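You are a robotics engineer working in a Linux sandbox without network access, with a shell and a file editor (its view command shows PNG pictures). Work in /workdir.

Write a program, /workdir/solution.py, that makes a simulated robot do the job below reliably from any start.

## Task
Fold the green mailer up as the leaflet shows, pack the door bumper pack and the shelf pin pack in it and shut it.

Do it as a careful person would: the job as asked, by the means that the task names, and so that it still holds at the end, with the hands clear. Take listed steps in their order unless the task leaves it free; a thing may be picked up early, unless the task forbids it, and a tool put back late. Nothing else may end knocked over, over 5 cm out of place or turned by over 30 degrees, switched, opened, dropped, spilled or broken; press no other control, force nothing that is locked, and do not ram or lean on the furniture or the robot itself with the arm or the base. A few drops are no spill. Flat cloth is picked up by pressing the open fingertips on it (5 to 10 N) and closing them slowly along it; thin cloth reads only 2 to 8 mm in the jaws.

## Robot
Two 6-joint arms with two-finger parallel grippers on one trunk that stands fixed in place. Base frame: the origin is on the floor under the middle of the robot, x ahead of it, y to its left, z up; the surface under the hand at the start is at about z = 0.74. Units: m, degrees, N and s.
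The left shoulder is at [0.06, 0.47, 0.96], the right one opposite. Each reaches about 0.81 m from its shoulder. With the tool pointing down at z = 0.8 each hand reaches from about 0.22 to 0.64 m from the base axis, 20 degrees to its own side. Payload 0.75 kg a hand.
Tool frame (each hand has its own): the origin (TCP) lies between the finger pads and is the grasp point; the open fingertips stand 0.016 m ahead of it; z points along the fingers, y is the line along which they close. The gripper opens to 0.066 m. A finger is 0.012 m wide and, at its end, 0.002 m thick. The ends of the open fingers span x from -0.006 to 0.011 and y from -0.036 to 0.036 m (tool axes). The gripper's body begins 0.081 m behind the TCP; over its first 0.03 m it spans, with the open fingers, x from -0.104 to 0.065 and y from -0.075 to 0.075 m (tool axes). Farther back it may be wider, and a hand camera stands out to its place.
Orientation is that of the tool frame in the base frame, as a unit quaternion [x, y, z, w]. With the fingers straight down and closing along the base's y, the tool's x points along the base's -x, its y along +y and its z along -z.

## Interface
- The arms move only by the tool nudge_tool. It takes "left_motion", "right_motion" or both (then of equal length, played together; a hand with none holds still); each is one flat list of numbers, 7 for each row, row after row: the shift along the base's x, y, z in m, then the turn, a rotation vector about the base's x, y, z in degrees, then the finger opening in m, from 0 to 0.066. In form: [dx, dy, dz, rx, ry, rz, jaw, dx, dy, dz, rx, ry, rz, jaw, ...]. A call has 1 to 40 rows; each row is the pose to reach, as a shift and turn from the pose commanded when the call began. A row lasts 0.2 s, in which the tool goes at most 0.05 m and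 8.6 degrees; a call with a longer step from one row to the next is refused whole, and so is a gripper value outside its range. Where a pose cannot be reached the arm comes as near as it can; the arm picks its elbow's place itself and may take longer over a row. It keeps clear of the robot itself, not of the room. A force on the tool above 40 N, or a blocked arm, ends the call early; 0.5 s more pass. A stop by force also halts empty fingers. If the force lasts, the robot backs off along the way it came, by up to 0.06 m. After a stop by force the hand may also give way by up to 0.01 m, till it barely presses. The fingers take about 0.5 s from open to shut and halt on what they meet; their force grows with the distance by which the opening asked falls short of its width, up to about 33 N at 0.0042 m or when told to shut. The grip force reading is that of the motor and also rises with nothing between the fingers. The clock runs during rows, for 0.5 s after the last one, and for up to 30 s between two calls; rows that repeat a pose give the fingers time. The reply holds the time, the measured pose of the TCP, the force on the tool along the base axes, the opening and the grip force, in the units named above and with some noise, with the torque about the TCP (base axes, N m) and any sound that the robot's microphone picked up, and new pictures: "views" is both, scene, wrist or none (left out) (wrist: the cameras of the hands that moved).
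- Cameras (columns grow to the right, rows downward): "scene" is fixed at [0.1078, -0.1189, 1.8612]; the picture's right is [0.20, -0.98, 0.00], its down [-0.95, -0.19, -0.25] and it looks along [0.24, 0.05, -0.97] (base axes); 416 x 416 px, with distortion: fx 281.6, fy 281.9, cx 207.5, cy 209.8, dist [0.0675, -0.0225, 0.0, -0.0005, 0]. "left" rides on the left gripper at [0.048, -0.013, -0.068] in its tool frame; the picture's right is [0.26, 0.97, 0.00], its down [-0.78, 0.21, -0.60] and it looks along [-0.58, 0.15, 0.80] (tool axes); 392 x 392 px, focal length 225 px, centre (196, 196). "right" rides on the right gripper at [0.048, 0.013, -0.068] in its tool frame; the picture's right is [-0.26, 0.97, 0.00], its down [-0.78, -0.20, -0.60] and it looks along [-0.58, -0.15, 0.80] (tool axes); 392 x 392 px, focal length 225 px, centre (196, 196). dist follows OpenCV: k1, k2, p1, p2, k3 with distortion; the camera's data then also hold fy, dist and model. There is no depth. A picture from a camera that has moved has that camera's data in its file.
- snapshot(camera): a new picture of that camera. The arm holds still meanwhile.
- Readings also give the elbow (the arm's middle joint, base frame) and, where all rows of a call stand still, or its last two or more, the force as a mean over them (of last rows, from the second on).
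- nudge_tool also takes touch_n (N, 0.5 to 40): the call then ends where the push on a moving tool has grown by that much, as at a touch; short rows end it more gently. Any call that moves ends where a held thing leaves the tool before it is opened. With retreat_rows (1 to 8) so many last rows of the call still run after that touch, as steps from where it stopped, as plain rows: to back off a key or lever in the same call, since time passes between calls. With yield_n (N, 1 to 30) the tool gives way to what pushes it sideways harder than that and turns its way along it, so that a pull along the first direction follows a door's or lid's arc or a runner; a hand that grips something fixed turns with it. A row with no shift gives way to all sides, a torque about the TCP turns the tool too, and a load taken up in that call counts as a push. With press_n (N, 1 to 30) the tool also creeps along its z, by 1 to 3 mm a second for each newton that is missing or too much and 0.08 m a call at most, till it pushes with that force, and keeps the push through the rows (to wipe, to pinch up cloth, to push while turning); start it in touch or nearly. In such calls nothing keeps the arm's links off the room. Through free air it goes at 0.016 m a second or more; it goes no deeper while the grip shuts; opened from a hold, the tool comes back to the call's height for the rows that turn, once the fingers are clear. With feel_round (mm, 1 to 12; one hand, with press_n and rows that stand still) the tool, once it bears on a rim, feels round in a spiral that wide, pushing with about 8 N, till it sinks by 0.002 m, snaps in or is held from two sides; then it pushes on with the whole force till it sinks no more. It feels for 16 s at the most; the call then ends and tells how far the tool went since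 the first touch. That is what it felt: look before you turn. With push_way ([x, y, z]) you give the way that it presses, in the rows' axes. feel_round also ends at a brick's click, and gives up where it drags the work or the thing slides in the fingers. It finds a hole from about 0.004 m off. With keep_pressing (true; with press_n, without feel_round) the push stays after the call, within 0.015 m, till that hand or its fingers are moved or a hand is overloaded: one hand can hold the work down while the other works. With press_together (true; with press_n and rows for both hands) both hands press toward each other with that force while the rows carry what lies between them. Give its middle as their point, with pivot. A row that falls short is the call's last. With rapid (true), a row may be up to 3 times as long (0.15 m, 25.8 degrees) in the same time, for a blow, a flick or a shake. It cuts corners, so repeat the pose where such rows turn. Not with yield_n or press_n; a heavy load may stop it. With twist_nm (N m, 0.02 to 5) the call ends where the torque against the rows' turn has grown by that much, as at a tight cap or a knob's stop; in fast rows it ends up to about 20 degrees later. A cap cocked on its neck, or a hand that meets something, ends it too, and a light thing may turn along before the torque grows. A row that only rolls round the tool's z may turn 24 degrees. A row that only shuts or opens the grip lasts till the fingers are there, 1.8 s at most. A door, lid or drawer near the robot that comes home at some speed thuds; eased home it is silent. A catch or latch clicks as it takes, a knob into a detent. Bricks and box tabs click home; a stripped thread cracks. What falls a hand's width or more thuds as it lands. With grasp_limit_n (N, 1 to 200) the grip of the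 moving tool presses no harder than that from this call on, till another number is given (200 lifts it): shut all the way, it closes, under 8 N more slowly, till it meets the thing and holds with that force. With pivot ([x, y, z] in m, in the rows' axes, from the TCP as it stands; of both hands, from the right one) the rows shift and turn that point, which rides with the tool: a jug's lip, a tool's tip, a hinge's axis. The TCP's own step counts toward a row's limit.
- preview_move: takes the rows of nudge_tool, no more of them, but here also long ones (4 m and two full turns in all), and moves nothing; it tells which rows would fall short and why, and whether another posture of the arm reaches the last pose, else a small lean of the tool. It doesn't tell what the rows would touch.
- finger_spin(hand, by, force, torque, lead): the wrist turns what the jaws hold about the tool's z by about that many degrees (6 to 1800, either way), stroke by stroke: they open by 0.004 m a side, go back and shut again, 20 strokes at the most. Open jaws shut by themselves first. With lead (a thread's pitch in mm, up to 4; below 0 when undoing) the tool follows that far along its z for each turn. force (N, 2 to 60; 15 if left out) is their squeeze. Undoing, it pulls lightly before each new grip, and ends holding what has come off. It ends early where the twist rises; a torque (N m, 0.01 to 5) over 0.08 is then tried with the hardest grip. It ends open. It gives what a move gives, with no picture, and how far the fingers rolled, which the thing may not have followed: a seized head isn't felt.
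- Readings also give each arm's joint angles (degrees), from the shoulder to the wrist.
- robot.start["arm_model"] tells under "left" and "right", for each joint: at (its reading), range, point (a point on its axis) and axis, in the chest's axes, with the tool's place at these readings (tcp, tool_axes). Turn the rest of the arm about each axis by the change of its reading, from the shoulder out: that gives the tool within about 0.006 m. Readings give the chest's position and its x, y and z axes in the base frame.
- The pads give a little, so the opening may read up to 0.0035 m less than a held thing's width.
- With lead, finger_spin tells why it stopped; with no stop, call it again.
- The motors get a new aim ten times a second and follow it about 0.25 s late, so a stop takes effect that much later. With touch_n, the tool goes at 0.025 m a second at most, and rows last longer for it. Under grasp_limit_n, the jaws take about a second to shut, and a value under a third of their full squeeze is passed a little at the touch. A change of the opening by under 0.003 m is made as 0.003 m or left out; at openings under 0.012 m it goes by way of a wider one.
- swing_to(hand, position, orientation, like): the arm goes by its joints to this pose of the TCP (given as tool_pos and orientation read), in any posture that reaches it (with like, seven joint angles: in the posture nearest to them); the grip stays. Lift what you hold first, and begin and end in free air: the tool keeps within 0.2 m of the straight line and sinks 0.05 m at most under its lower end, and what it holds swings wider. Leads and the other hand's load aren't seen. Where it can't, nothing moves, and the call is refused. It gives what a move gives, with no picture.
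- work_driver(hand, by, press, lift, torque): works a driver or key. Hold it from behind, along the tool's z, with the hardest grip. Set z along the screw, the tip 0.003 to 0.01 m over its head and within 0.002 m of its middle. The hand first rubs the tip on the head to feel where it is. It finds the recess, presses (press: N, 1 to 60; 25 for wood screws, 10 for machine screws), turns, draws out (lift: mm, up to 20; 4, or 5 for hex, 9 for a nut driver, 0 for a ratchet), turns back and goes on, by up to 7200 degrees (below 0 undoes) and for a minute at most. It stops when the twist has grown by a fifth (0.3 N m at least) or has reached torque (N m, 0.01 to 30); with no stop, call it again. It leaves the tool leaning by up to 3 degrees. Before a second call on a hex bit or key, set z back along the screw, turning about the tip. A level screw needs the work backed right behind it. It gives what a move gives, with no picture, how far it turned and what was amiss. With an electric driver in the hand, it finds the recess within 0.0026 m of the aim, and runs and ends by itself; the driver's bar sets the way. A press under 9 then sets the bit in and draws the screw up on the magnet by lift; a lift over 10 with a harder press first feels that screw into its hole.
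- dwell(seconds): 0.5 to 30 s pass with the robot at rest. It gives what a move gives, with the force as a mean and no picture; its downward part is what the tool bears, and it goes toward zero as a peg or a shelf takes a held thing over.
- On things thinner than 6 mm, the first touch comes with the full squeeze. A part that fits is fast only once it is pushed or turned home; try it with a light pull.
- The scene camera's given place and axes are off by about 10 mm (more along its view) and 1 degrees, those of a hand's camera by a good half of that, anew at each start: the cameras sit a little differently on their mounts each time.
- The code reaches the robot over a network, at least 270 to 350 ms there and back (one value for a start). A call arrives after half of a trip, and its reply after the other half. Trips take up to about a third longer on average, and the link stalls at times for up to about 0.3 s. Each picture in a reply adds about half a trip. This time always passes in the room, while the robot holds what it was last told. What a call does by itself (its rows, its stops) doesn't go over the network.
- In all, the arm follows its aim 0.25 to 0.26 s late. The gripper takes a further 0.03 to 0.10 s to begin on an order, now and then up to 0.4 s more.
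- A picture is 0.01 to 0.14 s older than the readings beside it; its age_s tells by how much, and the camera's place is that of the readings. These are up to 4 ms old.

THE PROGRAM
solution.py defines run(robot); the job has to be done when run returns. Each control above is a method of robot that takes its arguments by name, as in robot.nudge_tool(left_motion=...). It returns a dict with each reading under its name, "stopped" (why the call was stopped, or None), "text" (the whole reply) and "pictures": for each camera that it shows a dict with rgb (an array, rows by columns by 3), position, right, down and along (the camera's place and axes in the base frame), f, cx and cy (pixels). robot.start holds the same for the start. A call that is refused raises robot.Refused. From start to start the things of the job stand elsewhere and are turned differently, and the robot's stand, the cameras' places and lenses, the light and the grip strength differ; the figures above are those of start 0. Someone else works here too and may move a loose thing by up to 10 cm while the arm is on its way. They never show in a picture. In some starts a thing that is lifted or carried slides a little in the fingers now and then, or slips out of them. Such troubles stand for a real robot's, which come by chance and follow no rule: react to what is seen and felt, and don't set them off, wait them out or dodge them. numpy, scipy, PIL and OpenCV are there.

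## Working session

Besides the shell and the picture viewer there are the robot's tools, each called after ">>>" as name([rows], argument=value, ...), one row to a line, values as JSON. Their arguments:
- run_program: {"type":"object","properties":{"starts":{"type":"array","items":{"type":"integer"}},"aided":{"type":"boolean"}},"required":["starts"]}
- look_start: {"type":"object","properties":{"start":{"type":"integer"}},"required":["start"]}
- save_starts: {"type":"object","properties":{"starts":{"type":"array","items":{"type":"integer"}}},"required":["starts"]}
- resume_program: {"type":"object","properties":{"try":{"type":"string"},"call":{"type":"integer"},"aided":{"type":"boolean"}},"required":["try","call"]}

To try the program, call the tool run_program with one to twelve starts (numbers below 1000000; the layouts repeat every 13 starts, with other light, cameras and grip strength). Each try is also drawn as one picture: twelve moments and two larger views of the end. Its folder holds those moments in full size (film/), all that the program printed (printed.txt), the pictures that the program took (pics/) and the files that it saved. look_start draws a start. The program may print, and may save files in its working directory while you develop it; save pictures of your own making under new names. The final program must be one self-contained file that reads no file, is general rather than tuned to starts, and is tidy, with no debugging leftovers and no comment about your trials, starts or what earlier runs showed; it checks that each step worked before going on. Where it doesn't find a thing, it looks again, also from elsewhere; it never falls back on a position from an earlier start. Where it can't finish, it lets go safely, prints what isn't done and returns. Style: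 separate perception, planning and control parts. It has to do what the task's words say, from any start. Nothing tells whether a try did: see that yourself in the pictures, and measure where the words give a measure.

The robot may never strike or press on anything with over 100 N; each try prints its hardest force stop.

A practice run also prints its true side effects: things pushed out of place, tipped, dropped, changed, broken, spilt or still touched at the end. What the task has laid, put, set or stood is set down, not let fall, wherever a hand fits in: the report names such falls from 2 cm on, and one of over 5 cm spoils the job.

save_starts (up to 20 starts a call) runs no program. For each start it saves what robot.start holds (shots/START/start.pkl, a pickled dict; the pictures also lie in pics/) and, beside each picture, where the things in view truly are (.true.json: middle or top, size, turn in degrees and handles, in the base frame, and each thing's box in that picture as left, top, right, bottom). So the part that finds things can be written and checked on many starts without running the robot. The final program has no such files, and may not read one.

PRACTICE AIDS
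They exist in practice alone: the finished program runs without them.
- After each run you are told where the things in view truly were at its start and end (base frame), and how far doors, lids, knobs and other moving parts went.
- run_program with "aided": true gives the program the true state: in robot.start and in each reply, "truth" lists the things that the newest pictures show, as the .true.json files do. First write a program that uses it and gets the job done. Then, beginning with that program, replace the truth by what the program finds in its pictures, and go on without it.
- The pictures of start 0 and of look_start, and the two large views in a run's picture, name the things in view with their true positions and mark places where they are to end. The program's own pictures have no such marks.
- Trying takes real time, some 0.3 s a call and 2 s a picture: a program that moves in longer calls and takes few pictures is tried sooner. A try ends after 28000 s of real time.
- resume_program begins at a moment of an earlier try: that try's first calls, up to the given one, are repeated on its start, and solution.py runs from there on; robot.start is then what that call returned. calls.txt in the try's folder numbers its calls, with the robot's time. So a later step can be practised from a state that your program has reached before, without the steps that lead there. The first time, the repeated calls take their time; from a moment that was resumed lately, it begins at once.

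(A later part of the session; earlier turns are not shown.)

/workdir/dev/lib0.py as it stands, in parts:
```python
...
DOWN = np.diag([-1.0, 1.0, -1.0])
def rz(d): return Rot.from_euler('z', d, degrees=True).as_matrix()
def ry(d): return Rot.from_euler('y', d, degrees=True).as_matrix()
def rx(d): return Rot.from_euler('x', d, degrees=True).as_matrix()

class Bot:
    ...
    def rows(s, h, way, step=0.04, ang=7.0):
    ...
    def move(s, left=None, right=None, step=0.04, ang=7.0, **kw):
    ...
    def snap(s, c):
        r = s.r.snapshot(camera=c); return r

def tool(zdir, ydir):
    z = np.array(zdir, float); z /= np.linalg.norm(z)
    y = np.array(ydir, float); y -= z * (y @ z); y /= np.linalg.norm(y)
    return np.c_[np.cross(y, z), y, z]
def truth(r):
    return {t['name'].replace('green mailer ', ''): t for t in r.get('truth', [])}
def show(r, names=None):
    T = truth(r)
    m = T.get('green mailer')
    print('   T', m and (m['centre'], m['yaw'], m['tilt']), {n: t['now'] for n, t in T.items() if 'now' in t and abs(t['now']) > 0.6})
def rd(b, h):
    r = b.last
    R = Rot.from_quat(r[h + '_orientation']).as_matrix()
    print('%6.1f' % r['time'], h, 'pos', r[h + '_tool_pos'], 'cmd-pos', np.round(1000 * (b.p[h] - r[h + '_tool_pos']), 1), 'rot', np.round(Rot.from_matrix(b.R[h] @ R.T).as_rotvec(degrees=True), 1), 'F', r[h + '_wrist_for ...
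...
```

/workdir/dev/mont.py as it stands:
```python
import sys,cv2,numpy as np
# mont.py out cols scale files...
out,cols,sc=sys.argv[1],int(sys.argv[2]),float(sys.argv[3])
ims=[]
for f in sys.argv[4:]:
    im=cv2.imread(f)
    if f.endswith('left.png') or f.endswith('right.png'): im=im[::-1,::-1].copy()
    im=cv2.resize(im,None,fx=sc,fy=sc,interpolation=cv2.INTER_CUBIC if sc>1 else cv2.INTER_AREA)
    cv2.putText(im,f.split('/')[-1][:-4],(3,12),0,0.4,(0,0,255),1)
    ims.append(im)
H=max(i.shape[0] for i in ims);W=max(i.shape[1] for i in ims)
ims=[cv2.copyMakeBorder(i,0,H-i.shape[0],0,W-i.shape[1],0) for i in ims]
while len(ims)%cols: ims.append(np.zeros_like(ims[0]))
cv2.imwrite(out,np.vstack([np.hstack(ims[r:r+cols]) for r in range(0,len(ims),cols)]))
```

>>> run_program(starts=[4], aided=true)

```text
start 4: the program ran to its end; ended at 31 s after 19 calls; force stops 0; side effects: spares is still touched; picture: runs/005_start4/film.png
truly, at the start (base frame, m): green mailer middle [0.334, 0.038, 0.741], turned -94.0 degrees; door bumper pack middle [0.454, -0.21, 0.749], turned 110.0 degrees; green mailer inside top [0.338, 0.038, 0.743], turned -94.0 degrees; shelf pin pack middle [0.48, 0.357, 0.749], turned -172.0 degrees; green mailer right outer wall middle [0.323, -0.097, 0.741], turned to 0.0 degrees (shut 90.0, open 0.0); green mailer right wall top middle [0.321, -0.131, 0.741], turned to 0.0 degrees (shut 90.0, open 0.0); green mailer right back ear middle [0.418, -0.098, 0.741], turned to 0.0 degrees (shut 90.0, open 0.0); green mailer right inner wall middle [0.318, -0.166, 0.741], turned to 0.0 degrees (shut 90.0, open 0.0); green mailer right front ear middle [0.23, -0.083, 0.741], turned to -0.0 degrees (shut 90.0, open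 0.0); green mailer back wall middle [0.429, 0.031, 0.741], turned to -0.0 degrees (shut 90.0, open 0.0); green mailer front wall middle [0.239, 0.045, 0.741], turned to 0.0 degrees (shut 90.0, open 0.0); green mailer left wall top middle [0.347, 0.207, 0.741], turned to 0.0 degrees (shut 90.0, open 0.0); green mailer right lid wing middle [0.515, -0.092, 0.741], turned to 0.0 degrees (shut 90.0, open 0.0); green mailer left inner wall middle [0.349, 0.241, 0.741], turned to 0.0 degrees (shut 90.0, open 0.0); green mailer left outer wall middle [0.344, 0.173, 0.741], turned to 0.0 degrees (shut 90.0, open 0.0); green mailer lid middle [0.523, 0.023, 0.741], turned to -0.0 degrees (shut 90.0, open 0.0)
truly, at the end (base frame, m): green mailer middle [0.336, 0.034, 0.742], turned -94.0 degrees; door bumper pack middle [0.454, -0.21, 0.749], turned 110.0 degrees; green mailer inside top [0.34, 0.033, 0.743], turned -94.0 degrees; shelf pin pack middle [0.48, 0.357, 0.749], turned -172.0 degrees; green mailer right inner wall middle [0.322, -0.17, 0.742], turned to -0.0 degrees (shut 90.0, open 0.0); green mailer right wall top middle [0.324, -0.136, 0.742], turned to -0.0 degrees (shut 90.0, open 0.0); green mailer right outer wall middle [0.327, -0.101, 0.742], turned to 0.0 degrees (shut 90.0, open 0.0); green mailer front wall middle [0.241, 0.04, 0.742], turned to 0.0 degrees (shut 90.0, open 0.0); green mailer back wall middle [0.432, 0.027, 0.742], turned to -0.0 degrees (shut 90.0, open 0.0); green mailer right front ear middle [0.233, -0.088, 0.742], turned to 0.0 degrees (shut 90.0, open 0.0); green mailer right back ear middle [0.421, -0.101, 0.742], turned to 0.0 degrees (shut 90.0, open 0.0); green mailer left outer wall middle [0.346, 0.168, 0.742], turned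 to 0.0 degrees (shut 90.0, open 0.0); green mailer left front ear middle [0.252, 0.169, 0.742], turned to 0.0 degrees (shut 90.0, open 0.0); green mailer left back ear middle [0.44, 0.155, 0.742], turned to 0.0 degrees (shut 90.0, open 0.0); green mailer left wall top middle [0.348, 0.203, 0.742], turned to -0.0 degrees (shut 90.0, open 0.0); green mailer lid middle [0.525, 0.02, 0.742], turned to 0.0 degrees (shut 90.0, open 0.0)
truly, parts that move: green mailer right outer wall turns from 90 (shut) to 0 (open) degrees: 0 at the start, 0 to 0 on the way, 0 at the end; green mailer right wall top turns from 90 (shut) to 0 (open) degrees: 0 at the start, 0 to 0 on the way, -0 at the end; green mailer right back ear turns from 90 (shut) to 0 (open) degrees: 0 at the start, 0 to 0 on the way, 0 at the end; green mailer right inner wall turns from 90 (shut) to 0 (open) degrees: 0 at the start, 0 to 0 on the way, -0 at the end; green mailer right front ear turns from 90 (shut) to 0 (open) degrees: -0 at the start, -0 to -0 on the way, 0 at the end; green mailer back wall turns from 90 (shut) to 0 (open) degrees: -0 at the start, -0 to -0 on the way, -0 at the end; green mailer front wall turns from 90 (shut) to 0 (open) degrees: 0 at the start, 0 to 0 on the way, 0 at the end; green mailer left wall top turns from 90 (shut) to 0 (open) degrees: 0 at the start, 0 to 0 on the way, -0 at the end
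.066 None
   9.2 right pos [0.3183, -0.1962, 0.7687] cmd-pos [-0.3  5.2 -9.5] rot [-0.6  0.2  1. ] F [-3.4, -6.0, 11.2] op 0.066 None
   T ([0.336, 0.033, 0.741], -94.0, 0) {}
  10.6 right pos [0.3192, -0.196, 0.7685] cmd-pos [-0.8 11.  -9.3] rot [-0.5 -0.2  2.1] F [-9.5, -16.8, 25.3] op 0.066 None
   T ([0.336, 0.033, 0.741], -94.0, 0) {}
  12.1 right pos [0.3198, -0.1954, 0.7685] cmd-pos [-1.  16.4 -9.3] rot [-0.2 -0.8  2.8] F [-12.6, -23.3, 30.1] op 0.066 None
   T ([0.336, 0.033, 0.741], -94.0, 0) {}
  14.0 right pos [0.3201, -0.1915, 0.7693] cmd-pos [ -0.9  18.5 -10.1] rot [-0.1 -1.   3. ] F [-2.8, -1.6, -0.4] op 0.066 None
   T ([0.336, 0.033, 0.741], -94.0, 0) {}
  15.4 right pos [0.3214, -0.186, 0.769] cmd-pos [-1.7 19.  -9.8] rot [-0.1 -1.   3. ] F [-2.0, -1.7, 1.0] op 0.066 None
   T ([0.336, 0.033, 0.741], -94.0, 0) {}
  17.1 right pos [0.3197, -0.1798, 0.7695] cmd-pos [  0.4  18.8 -10.3] rot [-0.1 -1.   3. ] F [-2.9, -2.2, 0.4] op 0.066 None
   T ([0.336, 0.033, 0.741], -94.0, 0) {}
  18.6 right pos [0.3212, -0.1746, 0.7693] cmd-pos [ -0.7  19.5 -10.1] rot [-0.  -1.1  3.1] F [-2.1, -2.1, 0.0] op 0.066 None
   T ([0.336, 0.033, 0.742], -94.0, 0) {}
  20.2 right pos [0.3199, -0.1747, 0.7696] cmd-pos [ 0.6 19.6 -5.4] rot [ 0.3 -1.5  3.1] F [-2.1, 0.0, -1.8] op 0.066 None
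   T ([0.336, 0.034, 0.742], -94.0, 0) {}
  21.7 right pos [0.3184, -0.1761, 0.7698] cmd-pos [ 2.1 21.  -0.6] rot [ 0.8 -2.   3. ] F [-0.5, -0.8, -3.0] op 0.066 None
   T ([0.336, 0.034, 0.742], -94.0, 0) {}
  23.3 right pos [0.3189, -0.1749, 0.7759] cmd-pos [ 1.6 19.8 -1.7] rot [ 0.7 -1.9  3.1] F [-0.7, 0.6, -2.2] op 0.066 None
   T ([0.336, 0.034, 0.742], -94.0, 0) {}
  24.9 right pos [0.3184, -0.1752, 0.7801] cmd-pos [ 2.1 20.1 -0.9] rot [ 0.8 -1.8  3. ] F [-0.4, -0.7, -2.2] op 0.066 None
   T ([0.336, 0.034, 0.742], -94.0, 0) {}
  26.4 right pos [0.319, -0.1746, 0.7855] cmd-pos [ 1.5 19.5 -1.3] rot [ 0.7 -1.7  3. ] F [0.8, 0.3, -3.4] op 0.066 None
   T ([0.336, 0.034, 0.742], -94.0, 0) {}
  28.0 right pos [0.3184, -0.1751, 0.7898] cmd-pos [ 2.1 20.  -0.6] rot [ 0.8 -1.8  2.9] F [-0.2, 0.9, -2.8] op 0.066 None
   T ([0.336, 0.034, 0.742], -94.0, 0) {}
  29.5 right pos [0.3186, -0.1748, 0.7953] cmd-pos [ 1.9 19.7 -1.1] rot [ 0.7 -1.8  3. ] F [-0.2, -0.2, -3.0] op 0.066 None
   T ([0.336, 0.034, 0.742], -94.0, 0) {}
  31.1 right pos [0.3183, -0.1753, 0.7995] cmd-pos [ 2.2 20.2 -0.3] rot [ 0.8 -2.   3.1] F [-0.1, -0.4, -3.5] op 0.066 None
   T ([0.336, 0.034, 0.742], -94.0, 0) {}
```

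```bash
cd /workdir; cat > dev/log.py <<'EOF'

import pickle as _pk, builtins as _bi, traceback as _tb
class _Spy:
    def __init__(s, robot):
        s._r = robot; s.log = [('start', {}, robot.start)]; s.start = robot.start; s.Refused = robot.Refused
    def __getattr__(s, n):
        f = getattr(s._r, n)
        def g(**kw):
            r = f(**kw); s.log.append((n, kw, r)); return r
        return g
_run0 = run
_out = []
def print(*a, **k):
    _out.append(' '.join(str(x) for x in a))
def run(robot):
    spy = _Spy(robot)
    try:
        _run0(spy)
    except BaseException:
        _bi.print(_tb.format_exc()[-900:])
    finally:
        _pk.dump(spy.log, open('log.pkl', 'wb'))
        open('out.txt', 'w').write('\n'.join(_out) + '\n')
        if _out: _bi.print(_out[-1][:200])
EOF
cat > dev/e3.py <<'EOF'
def run(robot):
    b = Bot(robot)
    m = truth(robot.start)['green mailer']
    M = rz(m['yaw']); c = np.array(m['centre']); c[2] = 0.74
    W = lambda u, v, w: c + M @ np.array([u, v, w]) / 1000
    U, V, Z = M.T
    t = np.radians(20)
    Rr = tool(-Z * np.cos(t) - U * np.sin(t), -U)
    RL = tool(-Z + 0.3 * U, -V)
    tipR = np.array([0, -0.034, 0.016])
    b.move(left=[(W(20, 0, 100), RL, 0.0)], right=[(W(256, 0, 60) - Rr @ tipR, Rr, 0.066)])
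    b.move(left=[(W(20, 0, 35), RL, 0.0)], right=[(W(256, 0, 10) - Rr @ tipR, Rr, 0.066)])
    b.move(left=[(W(20, 0, 3), RL, 0.0)], right=[(W(256, 0, -6) - Rr @ tipR, Rr, 0.066)], step=0.005)
    rd(b, 'left'); rd(b, 'right')
    r = b.move(right=[(b.p['right'] + 0.004 * Z, None)], step=0.003); rd(b, 'right')
    for i in range(10):
        r = b.move(right=[(b.p['right'] - 0.003 * U, None)], views='wrist' if i>5 else 'none', step=0.003); rd(b, 'right'); show(r)
        if r['right_wrist_force'][1] < -8: break
    for i in range(10):
        r = b.move(right=[(b.p['right'] + 0.004 * Z, None)], views='wrist', step=0.002); rd(b, 'right'); show(r)
EOF
cat dev/lib0.py dev/e3.py dev/log.py > solution.py
```

```text
(no output)
```

>>> run_program(starts=[4], aided=true)

```text
start 4: the program ran to its end; ended at 34 s after 23 calls; force stops 0; side effects: spares is still touched; picture: runs/006_start4/film.png
truly, at the start (base frame, m): green mailer middle [0.334, 0.038, 0.741], turned -94.0 degrees; door bumper pack middle [0.454, -0.21, 0.749], turned 110.0 degrees; green mailer inside top [0.338, 0.038, 0.743], turned -94.0 degrees; shelf pin pack middle [0.48, 0.357, 0.749], turned -172.0 degrees; green mailer right outer wall middle [0.323, -0.097, 0.741], turned to 0.0 degrees (shut 90.0, open 0.0); green mailer right wall top middle [0.321, -0.131, 0.741], turned to 0.0 degrees (shut 90.0, open 0.0); green mailer right back ear middle [0.418, -0.098, 0.741], turned to 0.0 degrees (shut 90.0, open 0.0); green mailer right inner wall middle [0.318, -0.166, 0.741], turned to 0.0 degrees (shut 90.0, open 0.0); green mailer right front ear middle [0.23, -0.083, 0.741], turned to -0.0 degrees (shut 90.0, open 0.0); green mailer back wall middle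 [0.429, 0.031, 0.741], turned to -0.0 degrees (shut 90.0, open 0.0); green mailer front wall middle [0.239, 0.045, 0.741], turned to 0.0 degrees (shut 90.0, open 0.0); green mailer left wall top middle [0.347, 0.207, 0.741], turned to 0.0 degrees (shut 90.0, open 0.0); green mailer right lid wing middle [0.515, -0.092, 0.741], turned to 0.0 degrees (shut 90.0, open 0.0); green mailer left inner wall middle [0.349, 0.241, 0.741], turned to 0.0 degrees (shut 90.0, open 0.0); green mailer left outer wall middle [0.344, 0.173, 0.741], turned to 0.0 degrees (shut 90.0, open 0.0); green mailer lid middle [0.523, 0.023, 0.741], turned to -0.0 degrees (shut 90.0, open 0.0)
truly, at the end (base frame, m): green mailer middle [0.337, 0.032, 0.741], turned -94.0 degrees; door bumper pack middle [0.454, -0.21, 0.749], turned 110.0 degrees; green mailer inside top [0.341, 0.032, 0.743], turned -94.0 degrees; shelf pin pack middle [0.48, 0.357, 0.749], turned -172.0 degrees; green mailer right inner wall middle [0.323, -0.171, 0.743], turned to 1.0 degrees (shut 90.0, open 0.0); green mailer right wall top middle [0.325, -0.137, 0.742], turned to 0.9 degrees (shut 90.0, open 0.0); green mailer right outer wall middle [0.328, -0.102, 0.741], turned to 0.0 degrees (shut 90.0, open 0.0); green mailer front wall middle [0.242, 0.039, 0.742], turned to 0.0 degrees (shut 90.0, open 0.0); green mailer back wall middle [0.432, 0.026, 0.741], turned to 0.0 degrees (shut 90.0, open 0.0); green mailer right front ear middle [0.234, -0.09, 0.742], turned to 0.0 degrees (shut 90.0, open 0.0); green mailer right back ear middle [0.422, -0.102, 0.742], turned to 0.0 degrees (shut 90.0, open 0.0); green mailer left outer wall middle [0.346, 0.167, 0.742], turned to 0.0 degrees (shut 90.0, open 0.0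); green mailer left front ear middle [0.251, 0.167, 0.742], turned to 0.0 degrees (shut 90.0, open 0.0); green mailer left back ear middle [0.439, 0.154, 0.742], turned to 0.0 degrees (shut 90.0, open 0.0); green mailer left wall top middle [0.348, 0.202, 0.742], turned to -0.0 degrees (shut 90.0, open 0.0); green mailer lid middle [0.526, 0.02, 0.742], turned to 0.0 degrees (shut 90.0, open 0.0)
truly, parts that move: green mailer right outer wall turns from 90 (shut) to 0 (open) degrees: 0 at the start, 0 to 4.4 on the way, 0 at the end; green mailer right wall top turns from 90 (shut) to 0 (open) degrees: 0 at the start, 0 to 2.6 on the way, 0.9 at the end; green mailer right back ear turns from 90 (shut) to 0 (open) degrees: 0 at the start, 0 to 0 on the way, 0 at the end; green mailer right inner wall turns from 90 (shut) to 0 (open) degrees: 0 at the start, 0 to 2.2 on the way, 1 at the end; green mailer right front ear turns from 90 (shut) to 0 (open) degrees: -0 at the start, -0 to -0 on the way, 0 at the end; green mailer back wall turns from 90 (shut) to 0 (open) degrees: -0 at the start, -0 to -0 on the way, 0 at the end; green mailer front wall turns from 90 (shut) to 0 (open) degrees: 0 at the start, 0 to 0 on the way, 0 at the end; green mailer left wall top turns from 90 (shut) to 0 (open) degrees: 0 at the start, 0 to 0 on the way, -0 at the end
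   T ([0.337, 0.032, 0.741], -94.0, 0) {'right inner wall': 1.0, 'right wall top': 0.9}
```

```bash
cd /workdir; R=$(ls -d runs/* | tail -1); ls $R; cut -c1-170 $R/out.txt
```

```text
calls.txt
film
film.png
log.pkl
out.txt
pics
printed.txt
solution.py
   6.8 left pos [0.3322, 0.017, 0.7574] cmd-pos [  0.4   1.  -14.4] rot [-0.3  0.5 -0.1] F [-6.0, 8.6, 18.6] op 0.0 None
   6.8 right pos [0.3183, -0.1906, 0.7698] cmd-pos [-0.3 -0.4 -9.1] rot [-0.9  0.3  0.2] F [0.9, 0.9, 1.4] op 0.066 None
   8.0 right pos [0.3178, -0.1913, 0.7693] cmd-pos [ 0.2  0.3 -4.6] rot [-0.6  0.3  0.5] F [0.3, 0.8, -1.1] op 0.066 None
   9.1 right pos [0.3162, -0.1911, 0.7688] cmd-pos [ 2.   3.1 -4.1] rot [-0.3 -0.1  0.5] F [-1.0, -0.4, 0.0] op 0.066 None
   T ([0.336, 0.033, 0.741], -94.0, 0) {}
  10.1 right pos [0.3145, -0.1884, 0.7694] cmd-pos [ 3.9  3.4 -4.7] rot [-0.3 -0.1  0.4] F [-1.7, -1.4, 0.5] op 0.066 None
   T ([0.336, 0.033, 0.741], -94.0, 0) {}
  11.1 right pos [0.3163, -0.186, 0.7707] cmd-pos [ 2.3  4.  -6. ] rot [-0.4  0.2  0.5] F [-2.1, -1.4, 0.7] op 0.066 None
   T ([0.336, 0.033, 0.741], -94.0, 0) {}
  12.1 right pos [0.3152, -0.1812, 0.7708] cmd-pos [ 3.6  2.2 -6.1] rot [-0.5  0.1  0.4] F [-2.7, -1.7, -0.3] op 0.066 None
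   T ([0.336, 0.033, 0.741], -94.0, 0) {}
  13.2 right pos [0.3164, -0.18, 0.7695] cmd-pos [ 2.6  4.  -4.8] rot [-0.5  0.1  0.4] F [-1.8, -1.7, 1.1] op 0.066 None
   T ([0.336, 0.033, 0.741], -94.0, 0) {}
  14.2 right pos [0.3166, -0.1773, 0.7704] cmd-pos [ 2.6  4.3 -5.7] rot [-0.5  0.2  0.4] F [-2.1, -0.9, 1.1] op 0.066 None
   T ([0.336, 0.033, 0.741], -94.0, 0) {}
  15.2 right pos [0.3168, -0.1747, 0.7694] cmd-pos [ 2.7  4.7 -4.7] rot [-0.3  0.   0.5] F [-3.2, -4.1, 1.4] op 0.066 None
   T ([0.336, 0.033, 0.741], -94.0, 0) {}
  16.4 right pos [0.3173, -0.1745, 0.7688] cmd-pos [ 2.4  7.5 -4.1] rot [-0.1 -0.2  0.9] F [-3.6, -5.7, 2.9] op 0.066 None
   T ([0.336, 0.033, 0.741], -94.0, 0) {}
  17.6 right pos [0.3176, -0.1743, 0.7686] cmd-pos [ 2.3 10.3 -3.9] rot [ 0.  -0.5  1. ] F [-5.8, -8.9, 7.6] op 0.066 None
   T ([0.337, 0.033, 0.741], -94.0, 0) {}
  19.1 right pos [0.3174, -0.1742, 0.7686] cmd-pos [ 2.5 10.2  0.1] rot [ 0.3 -0.5  0.9] F [-2.1, -5.5, -0.4] op 0.066 None
   T ([0.337, 0.033, 0.741], -94.0, 0) {}
  20.7 right pos [0.3174, -0.1741, 0.7693] cmd-pos [ 2.5 10.1  3.4] rot [ 0.5 -0.7  0.8] F [-0.5, -3.6, -2.7] op 0.066 None
   T ([0.337, 0.033, 0.741], -94.0, 0) {}
  22.3 right pos [0.3173, -0.1742, 0.7721] cmd-pos [ 2.6 10.2  4.6] rot [ 0.6 -0.7  0.6] F [0.4, -3.2, -2.6] op 0.066 None
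   T ([0.337, 0.033, 0.741], -94.0, 0) {'right outer wall': 1.5}
  23.8 right pos [0.3175, -0.1739, 0.7752] cmd-pos [2.4 9.9 5.5] rot [ 0.5 -0.9  0.7] F [0.6, -1.9, -3.8] op 0.066 None
   T ([0.337, 0.033, 0.741], -94.0, 0) {'right inner wall': 0.7, 'right wall top': 0.9, 'right outer wall': 2.2}
  25.4 right pos [0.3172, -0.1734, 0.7793] cmd-pos [2.7 9.4 5.4] rot [ 0.5 -0.9  0.7] F [0.4, -2.1, -2.8] op 0.066 None
   T ([0.337, 0.033, 0.741], -94.0, 0) {'right inner wall': 1.5, 'right wall top': 1.8, 'right outer wall': 3.2}
  27.0 right pos [0.3166, -0.1727, 0.7846] cmd-pos [3.3 8.7 4.1] rot [ 0.5 -0.9  0.7] F [0.0, -3.0, -2.6] op 0.066 None
   T ([0.337, 0.033, 0.741], -94.0, 0) {'right inner wall': 2.2, 'right wall top': 2.6, 'right outer wall': 4.4}
  28.6 right pos [0.3139, -0.1701, 0.7885] cmd-pos [6.  6.1 4.2] rot [ 0.5 -0.8  0.4] F [-1.3, -0.9, -2.4] op 0.066 None
   T ([0.337, 0.033, 0.741], -94.0, 0) {'right inner wall': 1.0, 'right wall top': 0.9}
  30.1 right pos [0.3141, -0.1701, 0.7924] cmd-pos [5.8 6.1 4.3] rot [ 0.5 -0.9  0.3] F [-0.6, 0.0, -3.1] op 0.066 None
   T ([0.337, 0.032, 0.741], -94.0, 0) {'right inner wall': 1.0, 'right wall top': 0.9}
  31.7 right pos [0.314, -0.1698, 0.7967] cmd-pos [5.9 5.8 4. ] rot [ 0.5 -0.8  0.4] F [-0.3, -0.1, -3.4] op 0.066 None
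   T ([0.337, 0.032, 0.741], -94.0, 0) {'right inner wall': 1.0, 'right wall top': 0.9}
  33.3 right pos [0.3145, -0.1694, 0.7999] cmd-pos [5.4 5.4 4.8] rot [ 0.5 -0.9  0.3] F [0.1, -0.7, -3.0] op 0.066 None
   T ([0.337, 0.032, 0.741], -94.0, 0) {'right inner wall': 1.0, 'right wall top': 0.9}
```

```bash
cd /workdir
cat > dev/e4.py <<'EOF'
def run(robot):
    b = Bot(robot)
    m = truth(robot.start)['green mailer']
    M = rz(m['yaw']); c = np.array(m['centre']); c[2] = 0.74
    W = lambda u, v, w: c + M @ np.array([u, v, w]) / 1000
    U, V, Z = M.T
    t = np.radians(20)
    Rr = tool(-Z * np.cos(t) - U * np.sin(t), -U)
    RL = tool(-Z + 0.5 * U, -V)
    tipR = np.array([0, -0.034, 0.016])
    b.move(left=[(W(-30, 0, 100), RL, 0.0)], right=[(W(256, 0, 60) - Rr @ tipR, Rr, 0.066)])
    b.move(left=[(W(-30, 0, 35), RL, 0.0)], right=[(W(256, 0, 10) - Rr @ tipR, Rr, 0.066)])
    b.move(left=[(W(-30, 0, 5), RL, 0.0)], right=[(W(256, 0, -6) - Rr @ tipR, Rr, 0.066)], step=0.005)
    rd(b, 'left'); rd(b, 'right')
    r = b.move(right=[(b.p['right'] + 0.004 * Z, None)], step=0.003); rd(b, 'right')
    for i in range(14):
        r = b.move(right=[(b.p['right'] - 0.003 * U, None)], step=0.003); rd(b, 'right')
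        if r['right_wrist_force'][1] < -8: break
    p0 = b.p['right'] + 0.007 * Z
    b.move(right=[(p0, None)], step=0.003)
    for a0 in range(0, 40, 10):
        way = [(p0 + 0.125 * ((np.cos(a) - 1) * U + np.sin(a) * Z) - 0.015 * a * U, None) for a in np.radians(np.linspace(a0, a0 + 10, 8)[1:])]
        r = b.move(right=way, views='wrist'); rd(b, 'right'); show(r)
    r = b.move(right=[(b.p['right'] + 0.01 * Z + 0.03 * U, None), (b.p['right'] + 0.02 * Z + 0.06 * U, None)], views='wrist'); show(r)
    robot.dwell(seconds=5); show(b.snap('right'))
    for ang in (60, 90, 120):
        Rp = tool(-Z * np.cos(0.9) - U * np.sin(0.9), -V)
        b.move(right=[(W(280, 0, 60), Rp, 0.0), (W(265, 0, 14), Rp, 0.0)])
        b.move(right=[(W(200, 0, 14), Rp, 0.0)], step=0.01); show(b.snap('right'))
        b.move(right=[(W(103 + 50 * np.cos(a) + 18 * np.sin(a), 0, 14 + 40 * np.sin(a)), Rp) for a in np.radians(np.arange(0, ang + 1, 6))], step=0.01)
        rd(b, 'right'); show(b.snap('right'))
        b.move(right=[(W(200, 0, 20), Rp), (W(280, 0, 30), Rp)], step=0.02)
        show(b.snap('right')); robot.dwell(seconds=10); show(b.snap('right'))
    b.snap('scene')
EOF
cat dev/lib0.py dev/e4.py dev/log.py > solution.py
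```

```text
(no output)
```

>>> run_program(starts=[4], aided=true)

```text
start 4: the program ran to its end; ended at 112 s after 50 calls; force stops 1, the hardest at 40 N; side effects: spares is still touched; picture: runs/007_start4/film.png
truly, at the start (base frame, m): green mailer middle [0.334, 0.038, 0.741], turned -94.0 degrees; door bumper pack middle [0.454, -0.21, 0.749], turned 110.0 degrees; green mailer inside top [0.338, 0.038, 0.743], turned -94.0 degrees; shelf pin pack middle [0.48, 0.357, 0.749], turned -172.0 degrees; green mailer right outer wall middle [0.323, -0.097, 0.741], turned to 0.0 degrees (shut 90.0, open 0.0); green mailer right wall top middle [0.321, -0.131, 0.741], turned to 0.0 degrees (shut 90.0, open 0.0); green mailer right back ear middle [0.418, -0.098, 0.741], turned to 0.0 degrees (shut 90.0, open 0.0); green mailer right inner wall middle [0.318, -0.166, 0.741], turned to 0.0 degrees (shut 90.0, open 0.0); green mailer right front ear middle [0.23, -0.083, 0.741], turned to -0.0 degrees (shut 90.0, open 0.0); green mailer back wall middle [0.429, 0.031, 0.741], turned to -0.0 degrees (shut 90.0, open 0.0); green mailer front wall middle [0.239, 0.045, 0.741], turned to 0.0 degrees (shut 90.0, open 0.0); green mailer left wall top middle [0.347, 0.207, 0.741], turned to 0.0 degrees (shut 90.0, open 0.0); green mailer right lid wing middle [0.515, -0.092, 0.741], turned to 0.0 degrees (shut 90.0, open 0.0); green mailer left inner wall middle [0.349, 0.241, 0.741], turned to 0.0 degrees (shut 90.0, open 0.0); green mailer left outer wall middle [0.344, 0.173, 0.741], turned to 0.0 degrees (shut 90.0, open 0.0); green mailer lid middle [0.523, 0.023, 0.741], turned to -0.0 degrees (shut 90.0, open 0.0)
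truly, at the end (base frame, m): green mailer middle [0.351, 0.082, 0.741], turned -95.0 degrees; door bumper pack middle [0.454, -0.21, 0.749], turned 110.0 degrees; green mailer inside top [0.355, 0.081, 0.743], turned -95.0 degrees; shelf pin pack middle [0.48, 0.357, 0.749], turned -172.0 degrees; green mailer front wall middle [0.256, 0.09, 0.742], turned to 0.0 degrees (shut 90.0, open 0.0); green mailer back wall middle [0.447, 0.074, 0.741], turned to -0.0 degrees (shut 90.0, open 0.0); green mailer right outer wall middle [0.34, -0.053, 0.741], turned to -0.0 degrees (shut 90.0, open 0.0); green mailer left outer wall middle [0.363, 0.216, 0.742], turned to 0.0 degrees (shut 90.0, open 0.0); green mailer right front ear middle [0.247, -0.039, 0.742], turned to 0.0 degrees (shut 90.0, open 0.0); green mailer right back ear middle [0.435, -0.054, 0.742], turned to 0.0 degrees (shut 90.0, open 0.0); green mailer right wall top middle [0.337, -0.088, 0.742], turned to 5.4 degrees (shut 90.0, open 0.0); green mailer right inner wall middle [0.335, -0.122, 0.744], turned to -1.6 degrees (shut 90.0, open 0.0); green mailer left front ear middle [0.268, 0.218, 0.742], turned to 0.0 degrees (shut 90.0, open 0.0); green mailer left back ear middle [0.456, 0.202, 0.742], turned to 0.0 degrees (shut 90.0, open 0.0); green mailer left wall top middle [0.365, 0.251, 0.742], turned to -0.0 degrees (shut 90.0, open 0.0); green mailer lid middle [0.54, 0.066, 0.741], turned to 0.0 degrees (shut 90.0, open 0.0)
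truly, parts that move: green mailer right outer wall turns from 90 (shut) to 0 (open) degrees: 0 at the start, 0 to 4.6 on the way, -0 at the end; green mailer right wall top turns from 90 (shut) to 0 (open) degrees: 0 at the start, 0 to 12.2 on the way, 5.4 at the end; green mailer right back ear turns from 90 (shut) to 0 (open) degrees: 0 at the start, 0 to 0 on the way, 0 at the end; green mailer right inner wall turns from 90 (shut) to 0 (open) degrees: 0 at the start, -3.2 to 12 on the way, -1.6 at the end; green mailer right front ear turns from 90 (shut) to 0 (open) degrees: -0 at the start, -0 to -0 on the way, 0 at the end; green mailer back wall turns from 90 (shut) to 0 (open) degrees: -0 at the start, -0 to -0 on the way, -0 at the end; green mailer front wall turns from 90 (shut) to 0 (open) degrees: 0 at the start, 0 to 0 on the way, 0 at the end; green mailer left wall top turns from 90 (shut) to 0 (open) degrees: 0 at the start, 0 to 0 on the way, -0 at the end
   T ([0.351, 0.082, 0.741], -95.0, 0) {'right wall top': 5.4, 'right inner wall': -1.6}
```

```bash
cd /workdir; R=$(ls -d runs/* | tail -1); cut -c1-170 $R/out.txt | tail -28
```

```text
  17.2 right pos [0.3175, -0.1724, 0.7687] cmd-pos [ 2.4  8.4 -4. ] rot [-0.1 -0.3  0.8] F [-4.9, -7.9, 4.9] op 0.066 None
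  18.2 right pos [0.3177, -0.1722, 0.7686] cmd-pos [ 2.4 11.2 -3.9] rot [ 0.  -0.4  1.2] F [-4.1, -9.4, 6.8] op 0.066 None
  21.9 right pos [0.3177, -0.1703, 0.7845] cmd-pos [ 2.7 13.8  8.9] rot [ 1.1 -1.1  0.9] F [-0.7, -5.7, -2.1] op 0.066 None
   T ([0.336, 0.035, 0.741], -94.0, 0) {'right inner wall': 3.6, 'right wall top': 3.9, 'right outer wall': 3.6}
  24.2 right pos [0.3181, -0.1629, 0.8044] cmd-pos [ 2.9 14.6 10. ] rot [ 1.3 -1.5  1.2] F [-1.8, -6.5, -1.0] op 0.066 None
   T ([0.336, 0.035, 0.741], -94.0, 0) {'right inner wall': 12.0, 'right wall top': 12.2, 'right outer wall': 4.6}
  26.6 right pos [0.3174, -0.1439, 0.8295] cmd-pos [4.4 7.4 4.7] rot [ 0.7 -0.9  0.4] F [-1.1, -0.4, -2.2] op 0.066 None
   T ([0.336, 0.035, 0.741], -94.0, 0) {'right wall top': 5.9, 'right inner wall': -1.6}
  29.0 right pos [0.3186, -0.126, 0.8452] cmd-pos [4.3 4.6 6.8] rot [ 0.7 -0.9  0.4] F [0.0, -0.6, -3.5] op 0.066 None
   T ([0.336, 0.035, 0.741], -94.0, 0) {'right wall top': 5.9, 'right inner wall': -1.6}
   T ([0.336, 0.034, 0.741], -94.0, 0) {'right inner wall': -1.6, 'right wall top': 5.9}
   T ([0.336, 0.034, 0.741], -94.0, 0) {'right inner wall': -1.6, 'right wall top': 5.9}
STOP stopped in row 6 (right hand): the force on the tool passed its limit at 40 N (the readings are from after the stop); the commanded pose is now the measured one
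   T ([0.341, 0.038, 0.741], -93.0, 0) {'right inner wall': -3.2, 'right wall top': 3.2}
  47.3 right pos [0.3205, -0.1567, 0.7842] cmd-pos [ 3.5 51.5  4.4] rot [ 0.6 -3.3  1.6] F [-0.2, -1.3, -3.0] op 0.0 None
   T ([0.35, 0.078, 0.742], -95.0, 0) {'right inner wall': -1.6, 'right wall top': 5.4}
   T ([0.35, 0.078, 0.742], -95.0, 0) {'right inner wall': -1.6, 'right wall top': 5.4}
   T ([0.35, 0.078, 0.741], -95.0, 0) {'right inner wall': -1.6, 'right wall top': 5.4}
   T ([0.35, 0.078, 0.741], -95.0, 0) {'right inner wall': -1.6, 'right wall top': 5.4}
  70.9 right pos [0.3221, -0.1337, 0.7912] cmd-pos [ 3.5 51.   2.8] rot [ 0.8 -3.   1.4] F [-0.8, -1.1, -1.1] op 0.0 None
   T ([0.351, 0.08, 0.742], -95.0, 0) {'right inner wall': -1.6, 'right wall top': 5.4}
   T ([0.351, 0.08, 0.742], -95.0, 0) {'right wall top': 5.4, 'right inner wall': -1.6}
   T ([0.351, 0.08, 0.741], -95.0, 0) {'right wall top': 5.4, 'right inner wall': -1.6}
   T ([0.351, 0.08, 0.741], -95.0, 0) {'right inner wall': -1.6, 'right wall top': 5.4}
  95.8 right pos [0.3265, -0.1053, 0.7917] cmd-pos [ 1.  49.9 -3.1] rot [ 0.2 -2.1  1.4] F [-1.3, -1.5, 1.8] op 0.0 None
   T ([0.351, 0.082, 0.742], -95.0, 0) {'right inner wall': -1.6, 'right wall top': 5.4}
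   T ([0.351, 0.082, 0.741], -95.0, 0) {'right wall top': 5.4, 'right inner wall': -1.6}
   T ([0.351, 0.082, 0.741], -95.0, 0) {'right wall top': 5.4, 'right inner wall': -1.6}
```

```bash
cd /workdir; pip list 2>/dev/null | head -30; which gcc g++ cc; cat > dev/ortho.py <<'EOF'
import cv2,json,numpy as np,sys
def ortho(f,c,yaw,s=3.0):
    im=cv2.imread(f+'.png'); j=json.load(open(f+'.json'))
    u=np.arange(-260,260,1/s); v=np.arange(330,-150,-1/s)
    U,V=np.meshgrid(u,v); a=np.radians(yaw)
    P=np.stack([c[0]+(U*np.cos(a)-V*np.sin(a))/1e3,c[1]+(U*np.sin(a)+V*np.cos(a))/1e3,0*U+0.743],-1)-j['position']
    z=P@j['along']; x=P@j['right']/z*j['f']+j['cx']-.5; y=P@j['down']/z*j['f']+j['cy']-.5
    return cv2.remap(im,x.astype('f4'),y.astype('f4'),cv2.INTER_CUBIC)
o=ortho('runs/003_start3/pics/011_right',(0.32,-0.081),-81)
for u in range(-250,251,50): cv2.line(o,(int((u+260)*3),0),(int((u+260)*3),20),(0,0,255)); cv2.putText(o,str(u),(int((u+260)*3),32),0,.5,(0,0,255))
for v in range(-150,331,50): cv2.line(o,(0,int((330-v)*3)),(20,int((330-v)*3)),(0,0,255)); cv2.putText(o,str(v),(22,int((330-v)*3)),0,.5,(0,0,255))
cv2.imwrite('v/o.png',o)
EOF
python3 dev/ortho.py
```

```text
which: no gcc in (/usr/local/sbin:/usr/local/bin:/usr/sbin:/usr/bin:/sbin:/bin)
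which: no g++ in (/usr/local/sbin:/usr/local/bin:/usr/sbin:/usr/bin:/sbin:/bin)
which: no cc in (/usr/local/sbin:/usr/local/bin:/usr/sbin:/usr/bin:/sbin:/bin)
```

View /workdir/v/o.png

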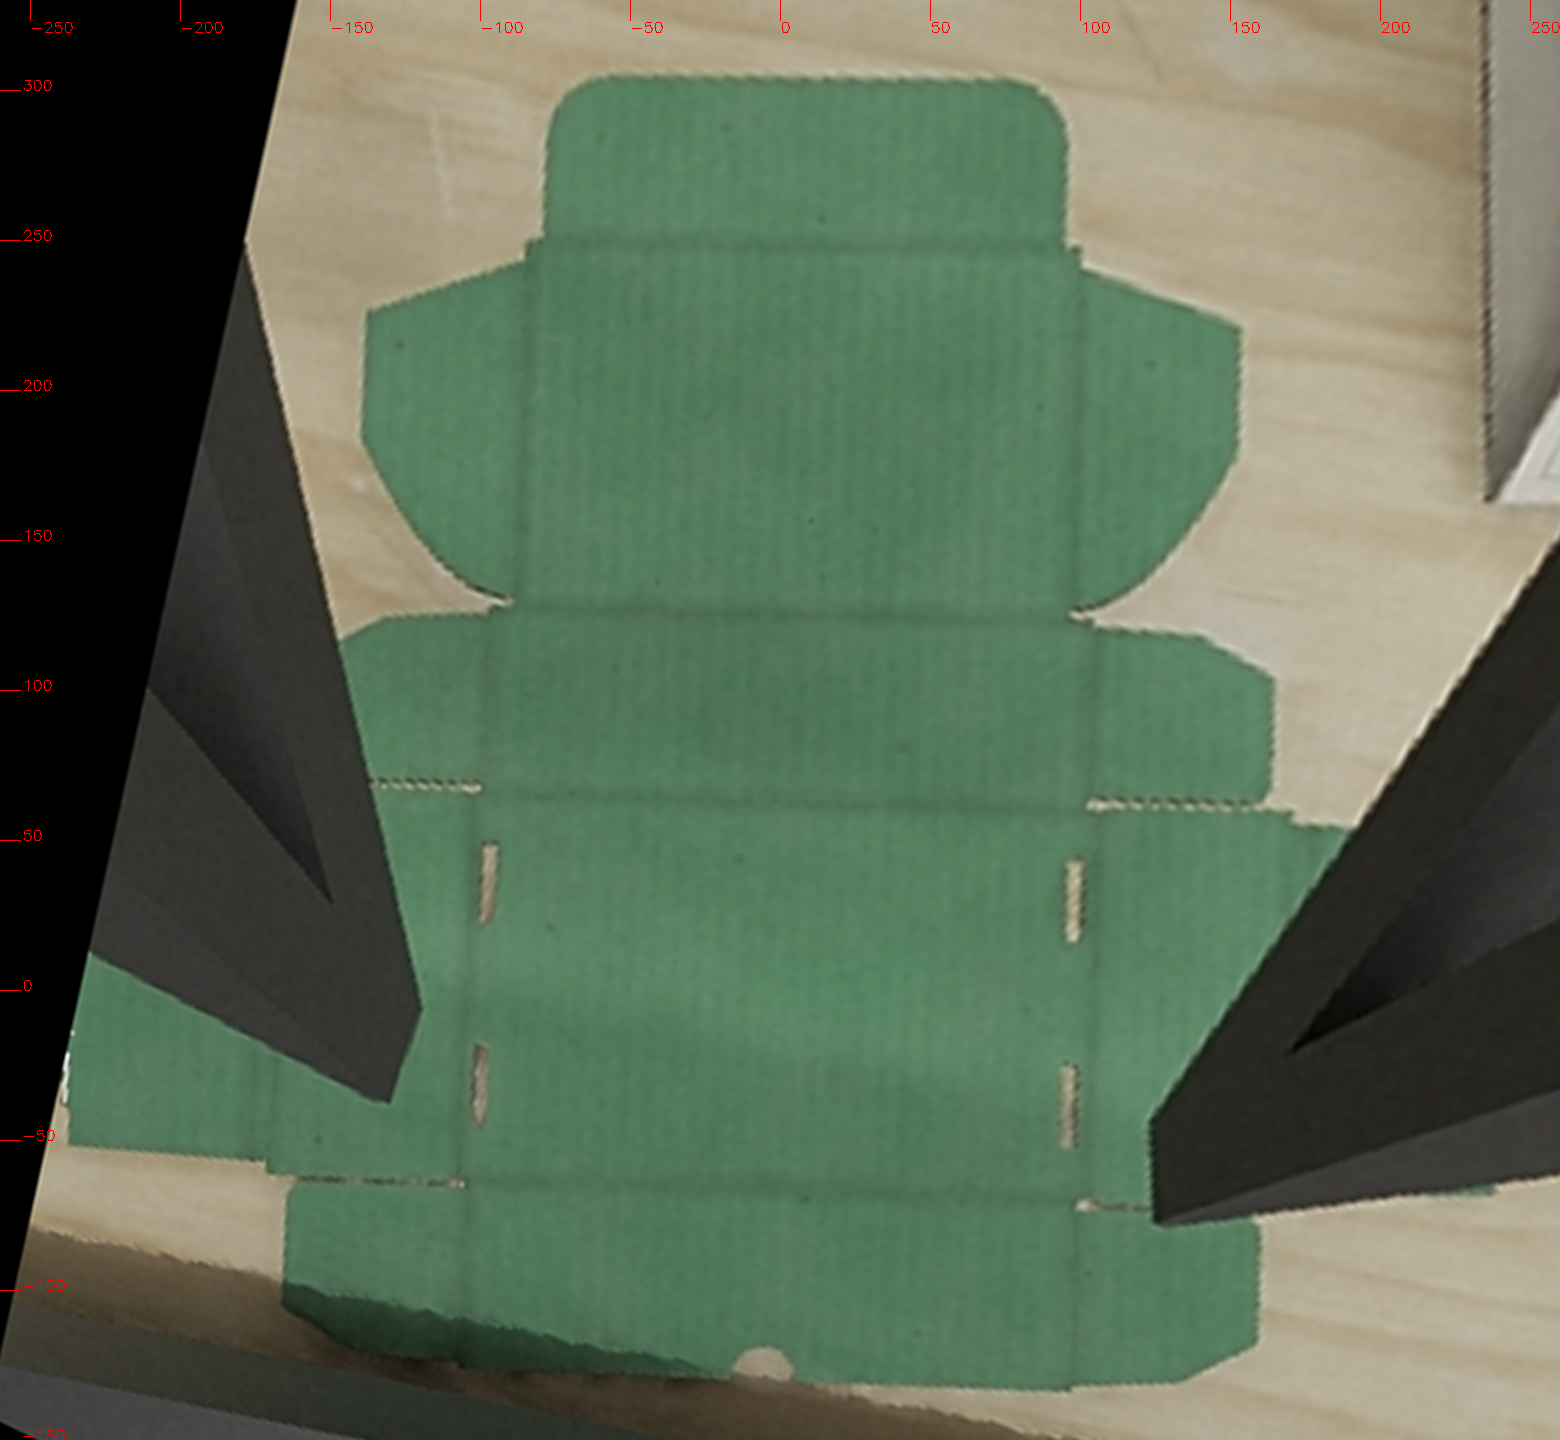

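```bash
cd /workdir; cat > dev/kin.py <<'EOF'

SIDE = {'left': -1.0, 'right': 1.0}
SHOULDER = {'left': np.array([0.06, 0.47, 0.96]), 'right': np.array([0.06, -0.47, 0.96])}
UPPER, FORE, HAND = np.array([0.06, 0.0, 0.3]), 0.3, 0.2
QMIN = np.radians([-175, -104, 2, -175, -105, -175]); QMAX = np.radians([175, 70, 178, 175, 126, 175])
def Rz(a): c, s = np.cos(a), np.sin(a); return np.array([[c, -s, 0], [s, c, 0], [0, 0, 1.0]])
def Ry(a): c, s = np.cos(a), np.sin(a); return np.array([[c, 0, s], [0, 1.0, 0], [-s, 0, c]])
def Rx(a): c, s = np.cos(a), np.sin(a); return np.array([[1.0, 0, 0], [0, c, -s], [0, s, c]])
def fk(h, q):
    s = SIDE[h]
    R = Rz(s * q[0]) @ Ry(q[1]); p = SHOULDER[h] + R @ UPPER
    R = R @ Ry(q[2]); p = p + FORE * R[:, 2]
    R = R @ Rz(s * q[3]) @ Ry(q[4]) @ Rz(s * q[5])
    return p + HAND * R[:, 2], R
def ik(h, p, R, near=None):
    s = SIDE[h]
    w = p - HAND * R[:, 2] - SHOULDER[h]
    yaw = np.arctan2(w[1], w[0]); r = np.hypot(w[0], w[1]); d = np.linalg.norm(w)
    a = np.linalg.norm(UPPER); off = np.arctan2(UPPER[0], UPPER[2])
    c = (d * d - a * a - FORE ** 2) / (2 * a * FORE)
    if abs(c) >= 1: return None
    bend = np.arccos(c)
    q1 = np.arctan2(r, w[2]) - np.arctan2(FORE * np.sin(bend), a + FORE * np.cos(bend)) - off
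    q2 = bend + off
    M = (Rz(yaw) @ Ry(q1 + q2)).T @ R
    out = []
    for sg in (1, -1):
        q4 = sg * np.arccos(np.clip(M[2, 2], -1, 1))
        q3 = np.arctan2(sg * M[1, 2], sg * M[0, 2]); q5 = np.arctan2(sg * M[2, 1], -sg * M[2, 0])
        out.append(np.array([s * yaw, q1, q2, s * q3, q4, s * q5]))
    if near is None: return out[0]
    return min(out, key=lambda q: np.abs(q - near).sum())
def qread(r, h):
    return np.radians(np.delete(r[h + '_joint angles'], 2))
def pose(r, h):
    return np.array(r[h + '_tool_pos']), Rot.from_quat(r[h + '_orientation']).as_matrix()
EOF
cat > /tmp/t.py <<'EOF'
exec(open('dev/lib0.py').read()); exec(open('dev/kin.py').read())
L=pickle.load(open('runs/007_start4/log.pkl','rb'))
E=[]
for n,kw,r in L:
    if 'left_tool_pos' not in r: print(n,r.keys()); continue
    for h in SIDE:
        p,R=fk(h,qread(r,h)); p2,R2=pose(r,h)
        E.append(np.r_[1000*R.T@(p2-p),Rot.from_matrix(R.T@R2).as_rotvec(degrees=True)])
E=np.array(E); print(E.mean(0).round(2),E.std(0).round(2))
r=L[5][2]; print(np.degrees(ik('left',*pose(r,'left'))).round(1),r['left_joint angles'])
for n,kw,r in L:
    if 'commanded' in r['text'] or 'give' in r['text']: print([l for l in r['text'].split('\n') if ': [' not in l])
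EOF
python3 /tmp/t.py 2>&1 | sort -u | cut -c1-600
cat > dev/e5.py <<'EOF'
def run(robot):
    b = Bot(robot)
    rng = np.random.default_rng(1)
    park = {'left': [0.3, 0.42, 1.05], 'right': [0.3, -0.42, 1.05]}
    b.move(left=[(park['left'], DOWN)], right=[(park['right'], DOWN)], views='both')
    cmds = []
    def rec(): cmds.append((len(robot.log) - 1, {h: (b.p[h].copy(), b.R[h].copy()) for h in SIDE}))
    rec()
    for h in SIDE:
        s = SIDE[h]; n = 0
        while n < 22:
            R = rz(s * rng.uniform(-30, 120)) @ ry(rng.uniform(-45, 35)) @ rx(rng.uniform(-40, 40)) @ DOWN
            look = R @ [-0.58, -0.15 * s, 0.8]
            if look[2] > -0.5: continue
            tgt = np.array([rng.uniform(0.3, 0.45), rng.uniform(-0.05, 0.12), 0.74])
            p = tgt - look * rng.uniform(0.2, 0.36) - R @ [0.048, 0.013 * s, -0.068]
            if p[2] < 0.83 or p[0] < 0.22 or (p - 0.15 * R[:, 2])[0] < 0.2 or -s * p[1] < -0.12: continue
            ok = True
            for pp, RR, _ in b.rows(h, [(p, R)]):
                q = ik(h, pp, RR)
                if q is None or (q < QMIN + 0.15).any() or (q > QMAX - 0.15).any() or q[2] < 0.45 or q[4] < 0.3: ok = False; break
            if not ok: continue
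            b.move(**{h: [(p, R)]}); rec()
            b.move(**{h: [(p, R)]}, views='wrist'); rec(); n += 1
        b.move(**{h: [(park[h], DOWN)]}); rec()
    b.move(left=[([0.33, 0.15, 0.82], DOWN)], right=[([0.33, -0.15, 0.82], DOWN)]); rec()
    for ax in range(3):
        for sg in (1, -1, 1):
            for k in range(5):
                d = np.zeros(3); d[ax] = sg * 0.005
                b.move(left=[(b.p['left'] + d, None)], right=[(b.p['right'] + d, None)]); rec()
    pickle.dump(cmds, open('cmds.pkl', 'wb'))
EOF
cat dev/lib0.py dev/kin.py dev/e5.py dev/log.py > solution.py
```

```text
[ 48.4  36.5 103.   41.5  27.3  99.5] [48.4, 36.6, 0.0, 102.9, 41.8, 27.4, 99.1]
['time: 43.0', 'left_opening: 0.0', 'left_grip_force: 24.7', 'right_opening: 0.0', 'right_grip_force: 0.0', 'stops so far: 1, the hardest at 40 N', 'stopped in row 6 (right hand): the force on the tool passed its limit at 40 N (the readings are from after the stop); the commanded pose is now the measured one']
[-0.1   0.07 -0.6   0.01 -0.05  0.  ] [0.42 0.34 0.23 0.06 0.05 0.07]
snapshot dict_keys(['stopped', 'text', 'taken', 'truth', 'pictures'])
```

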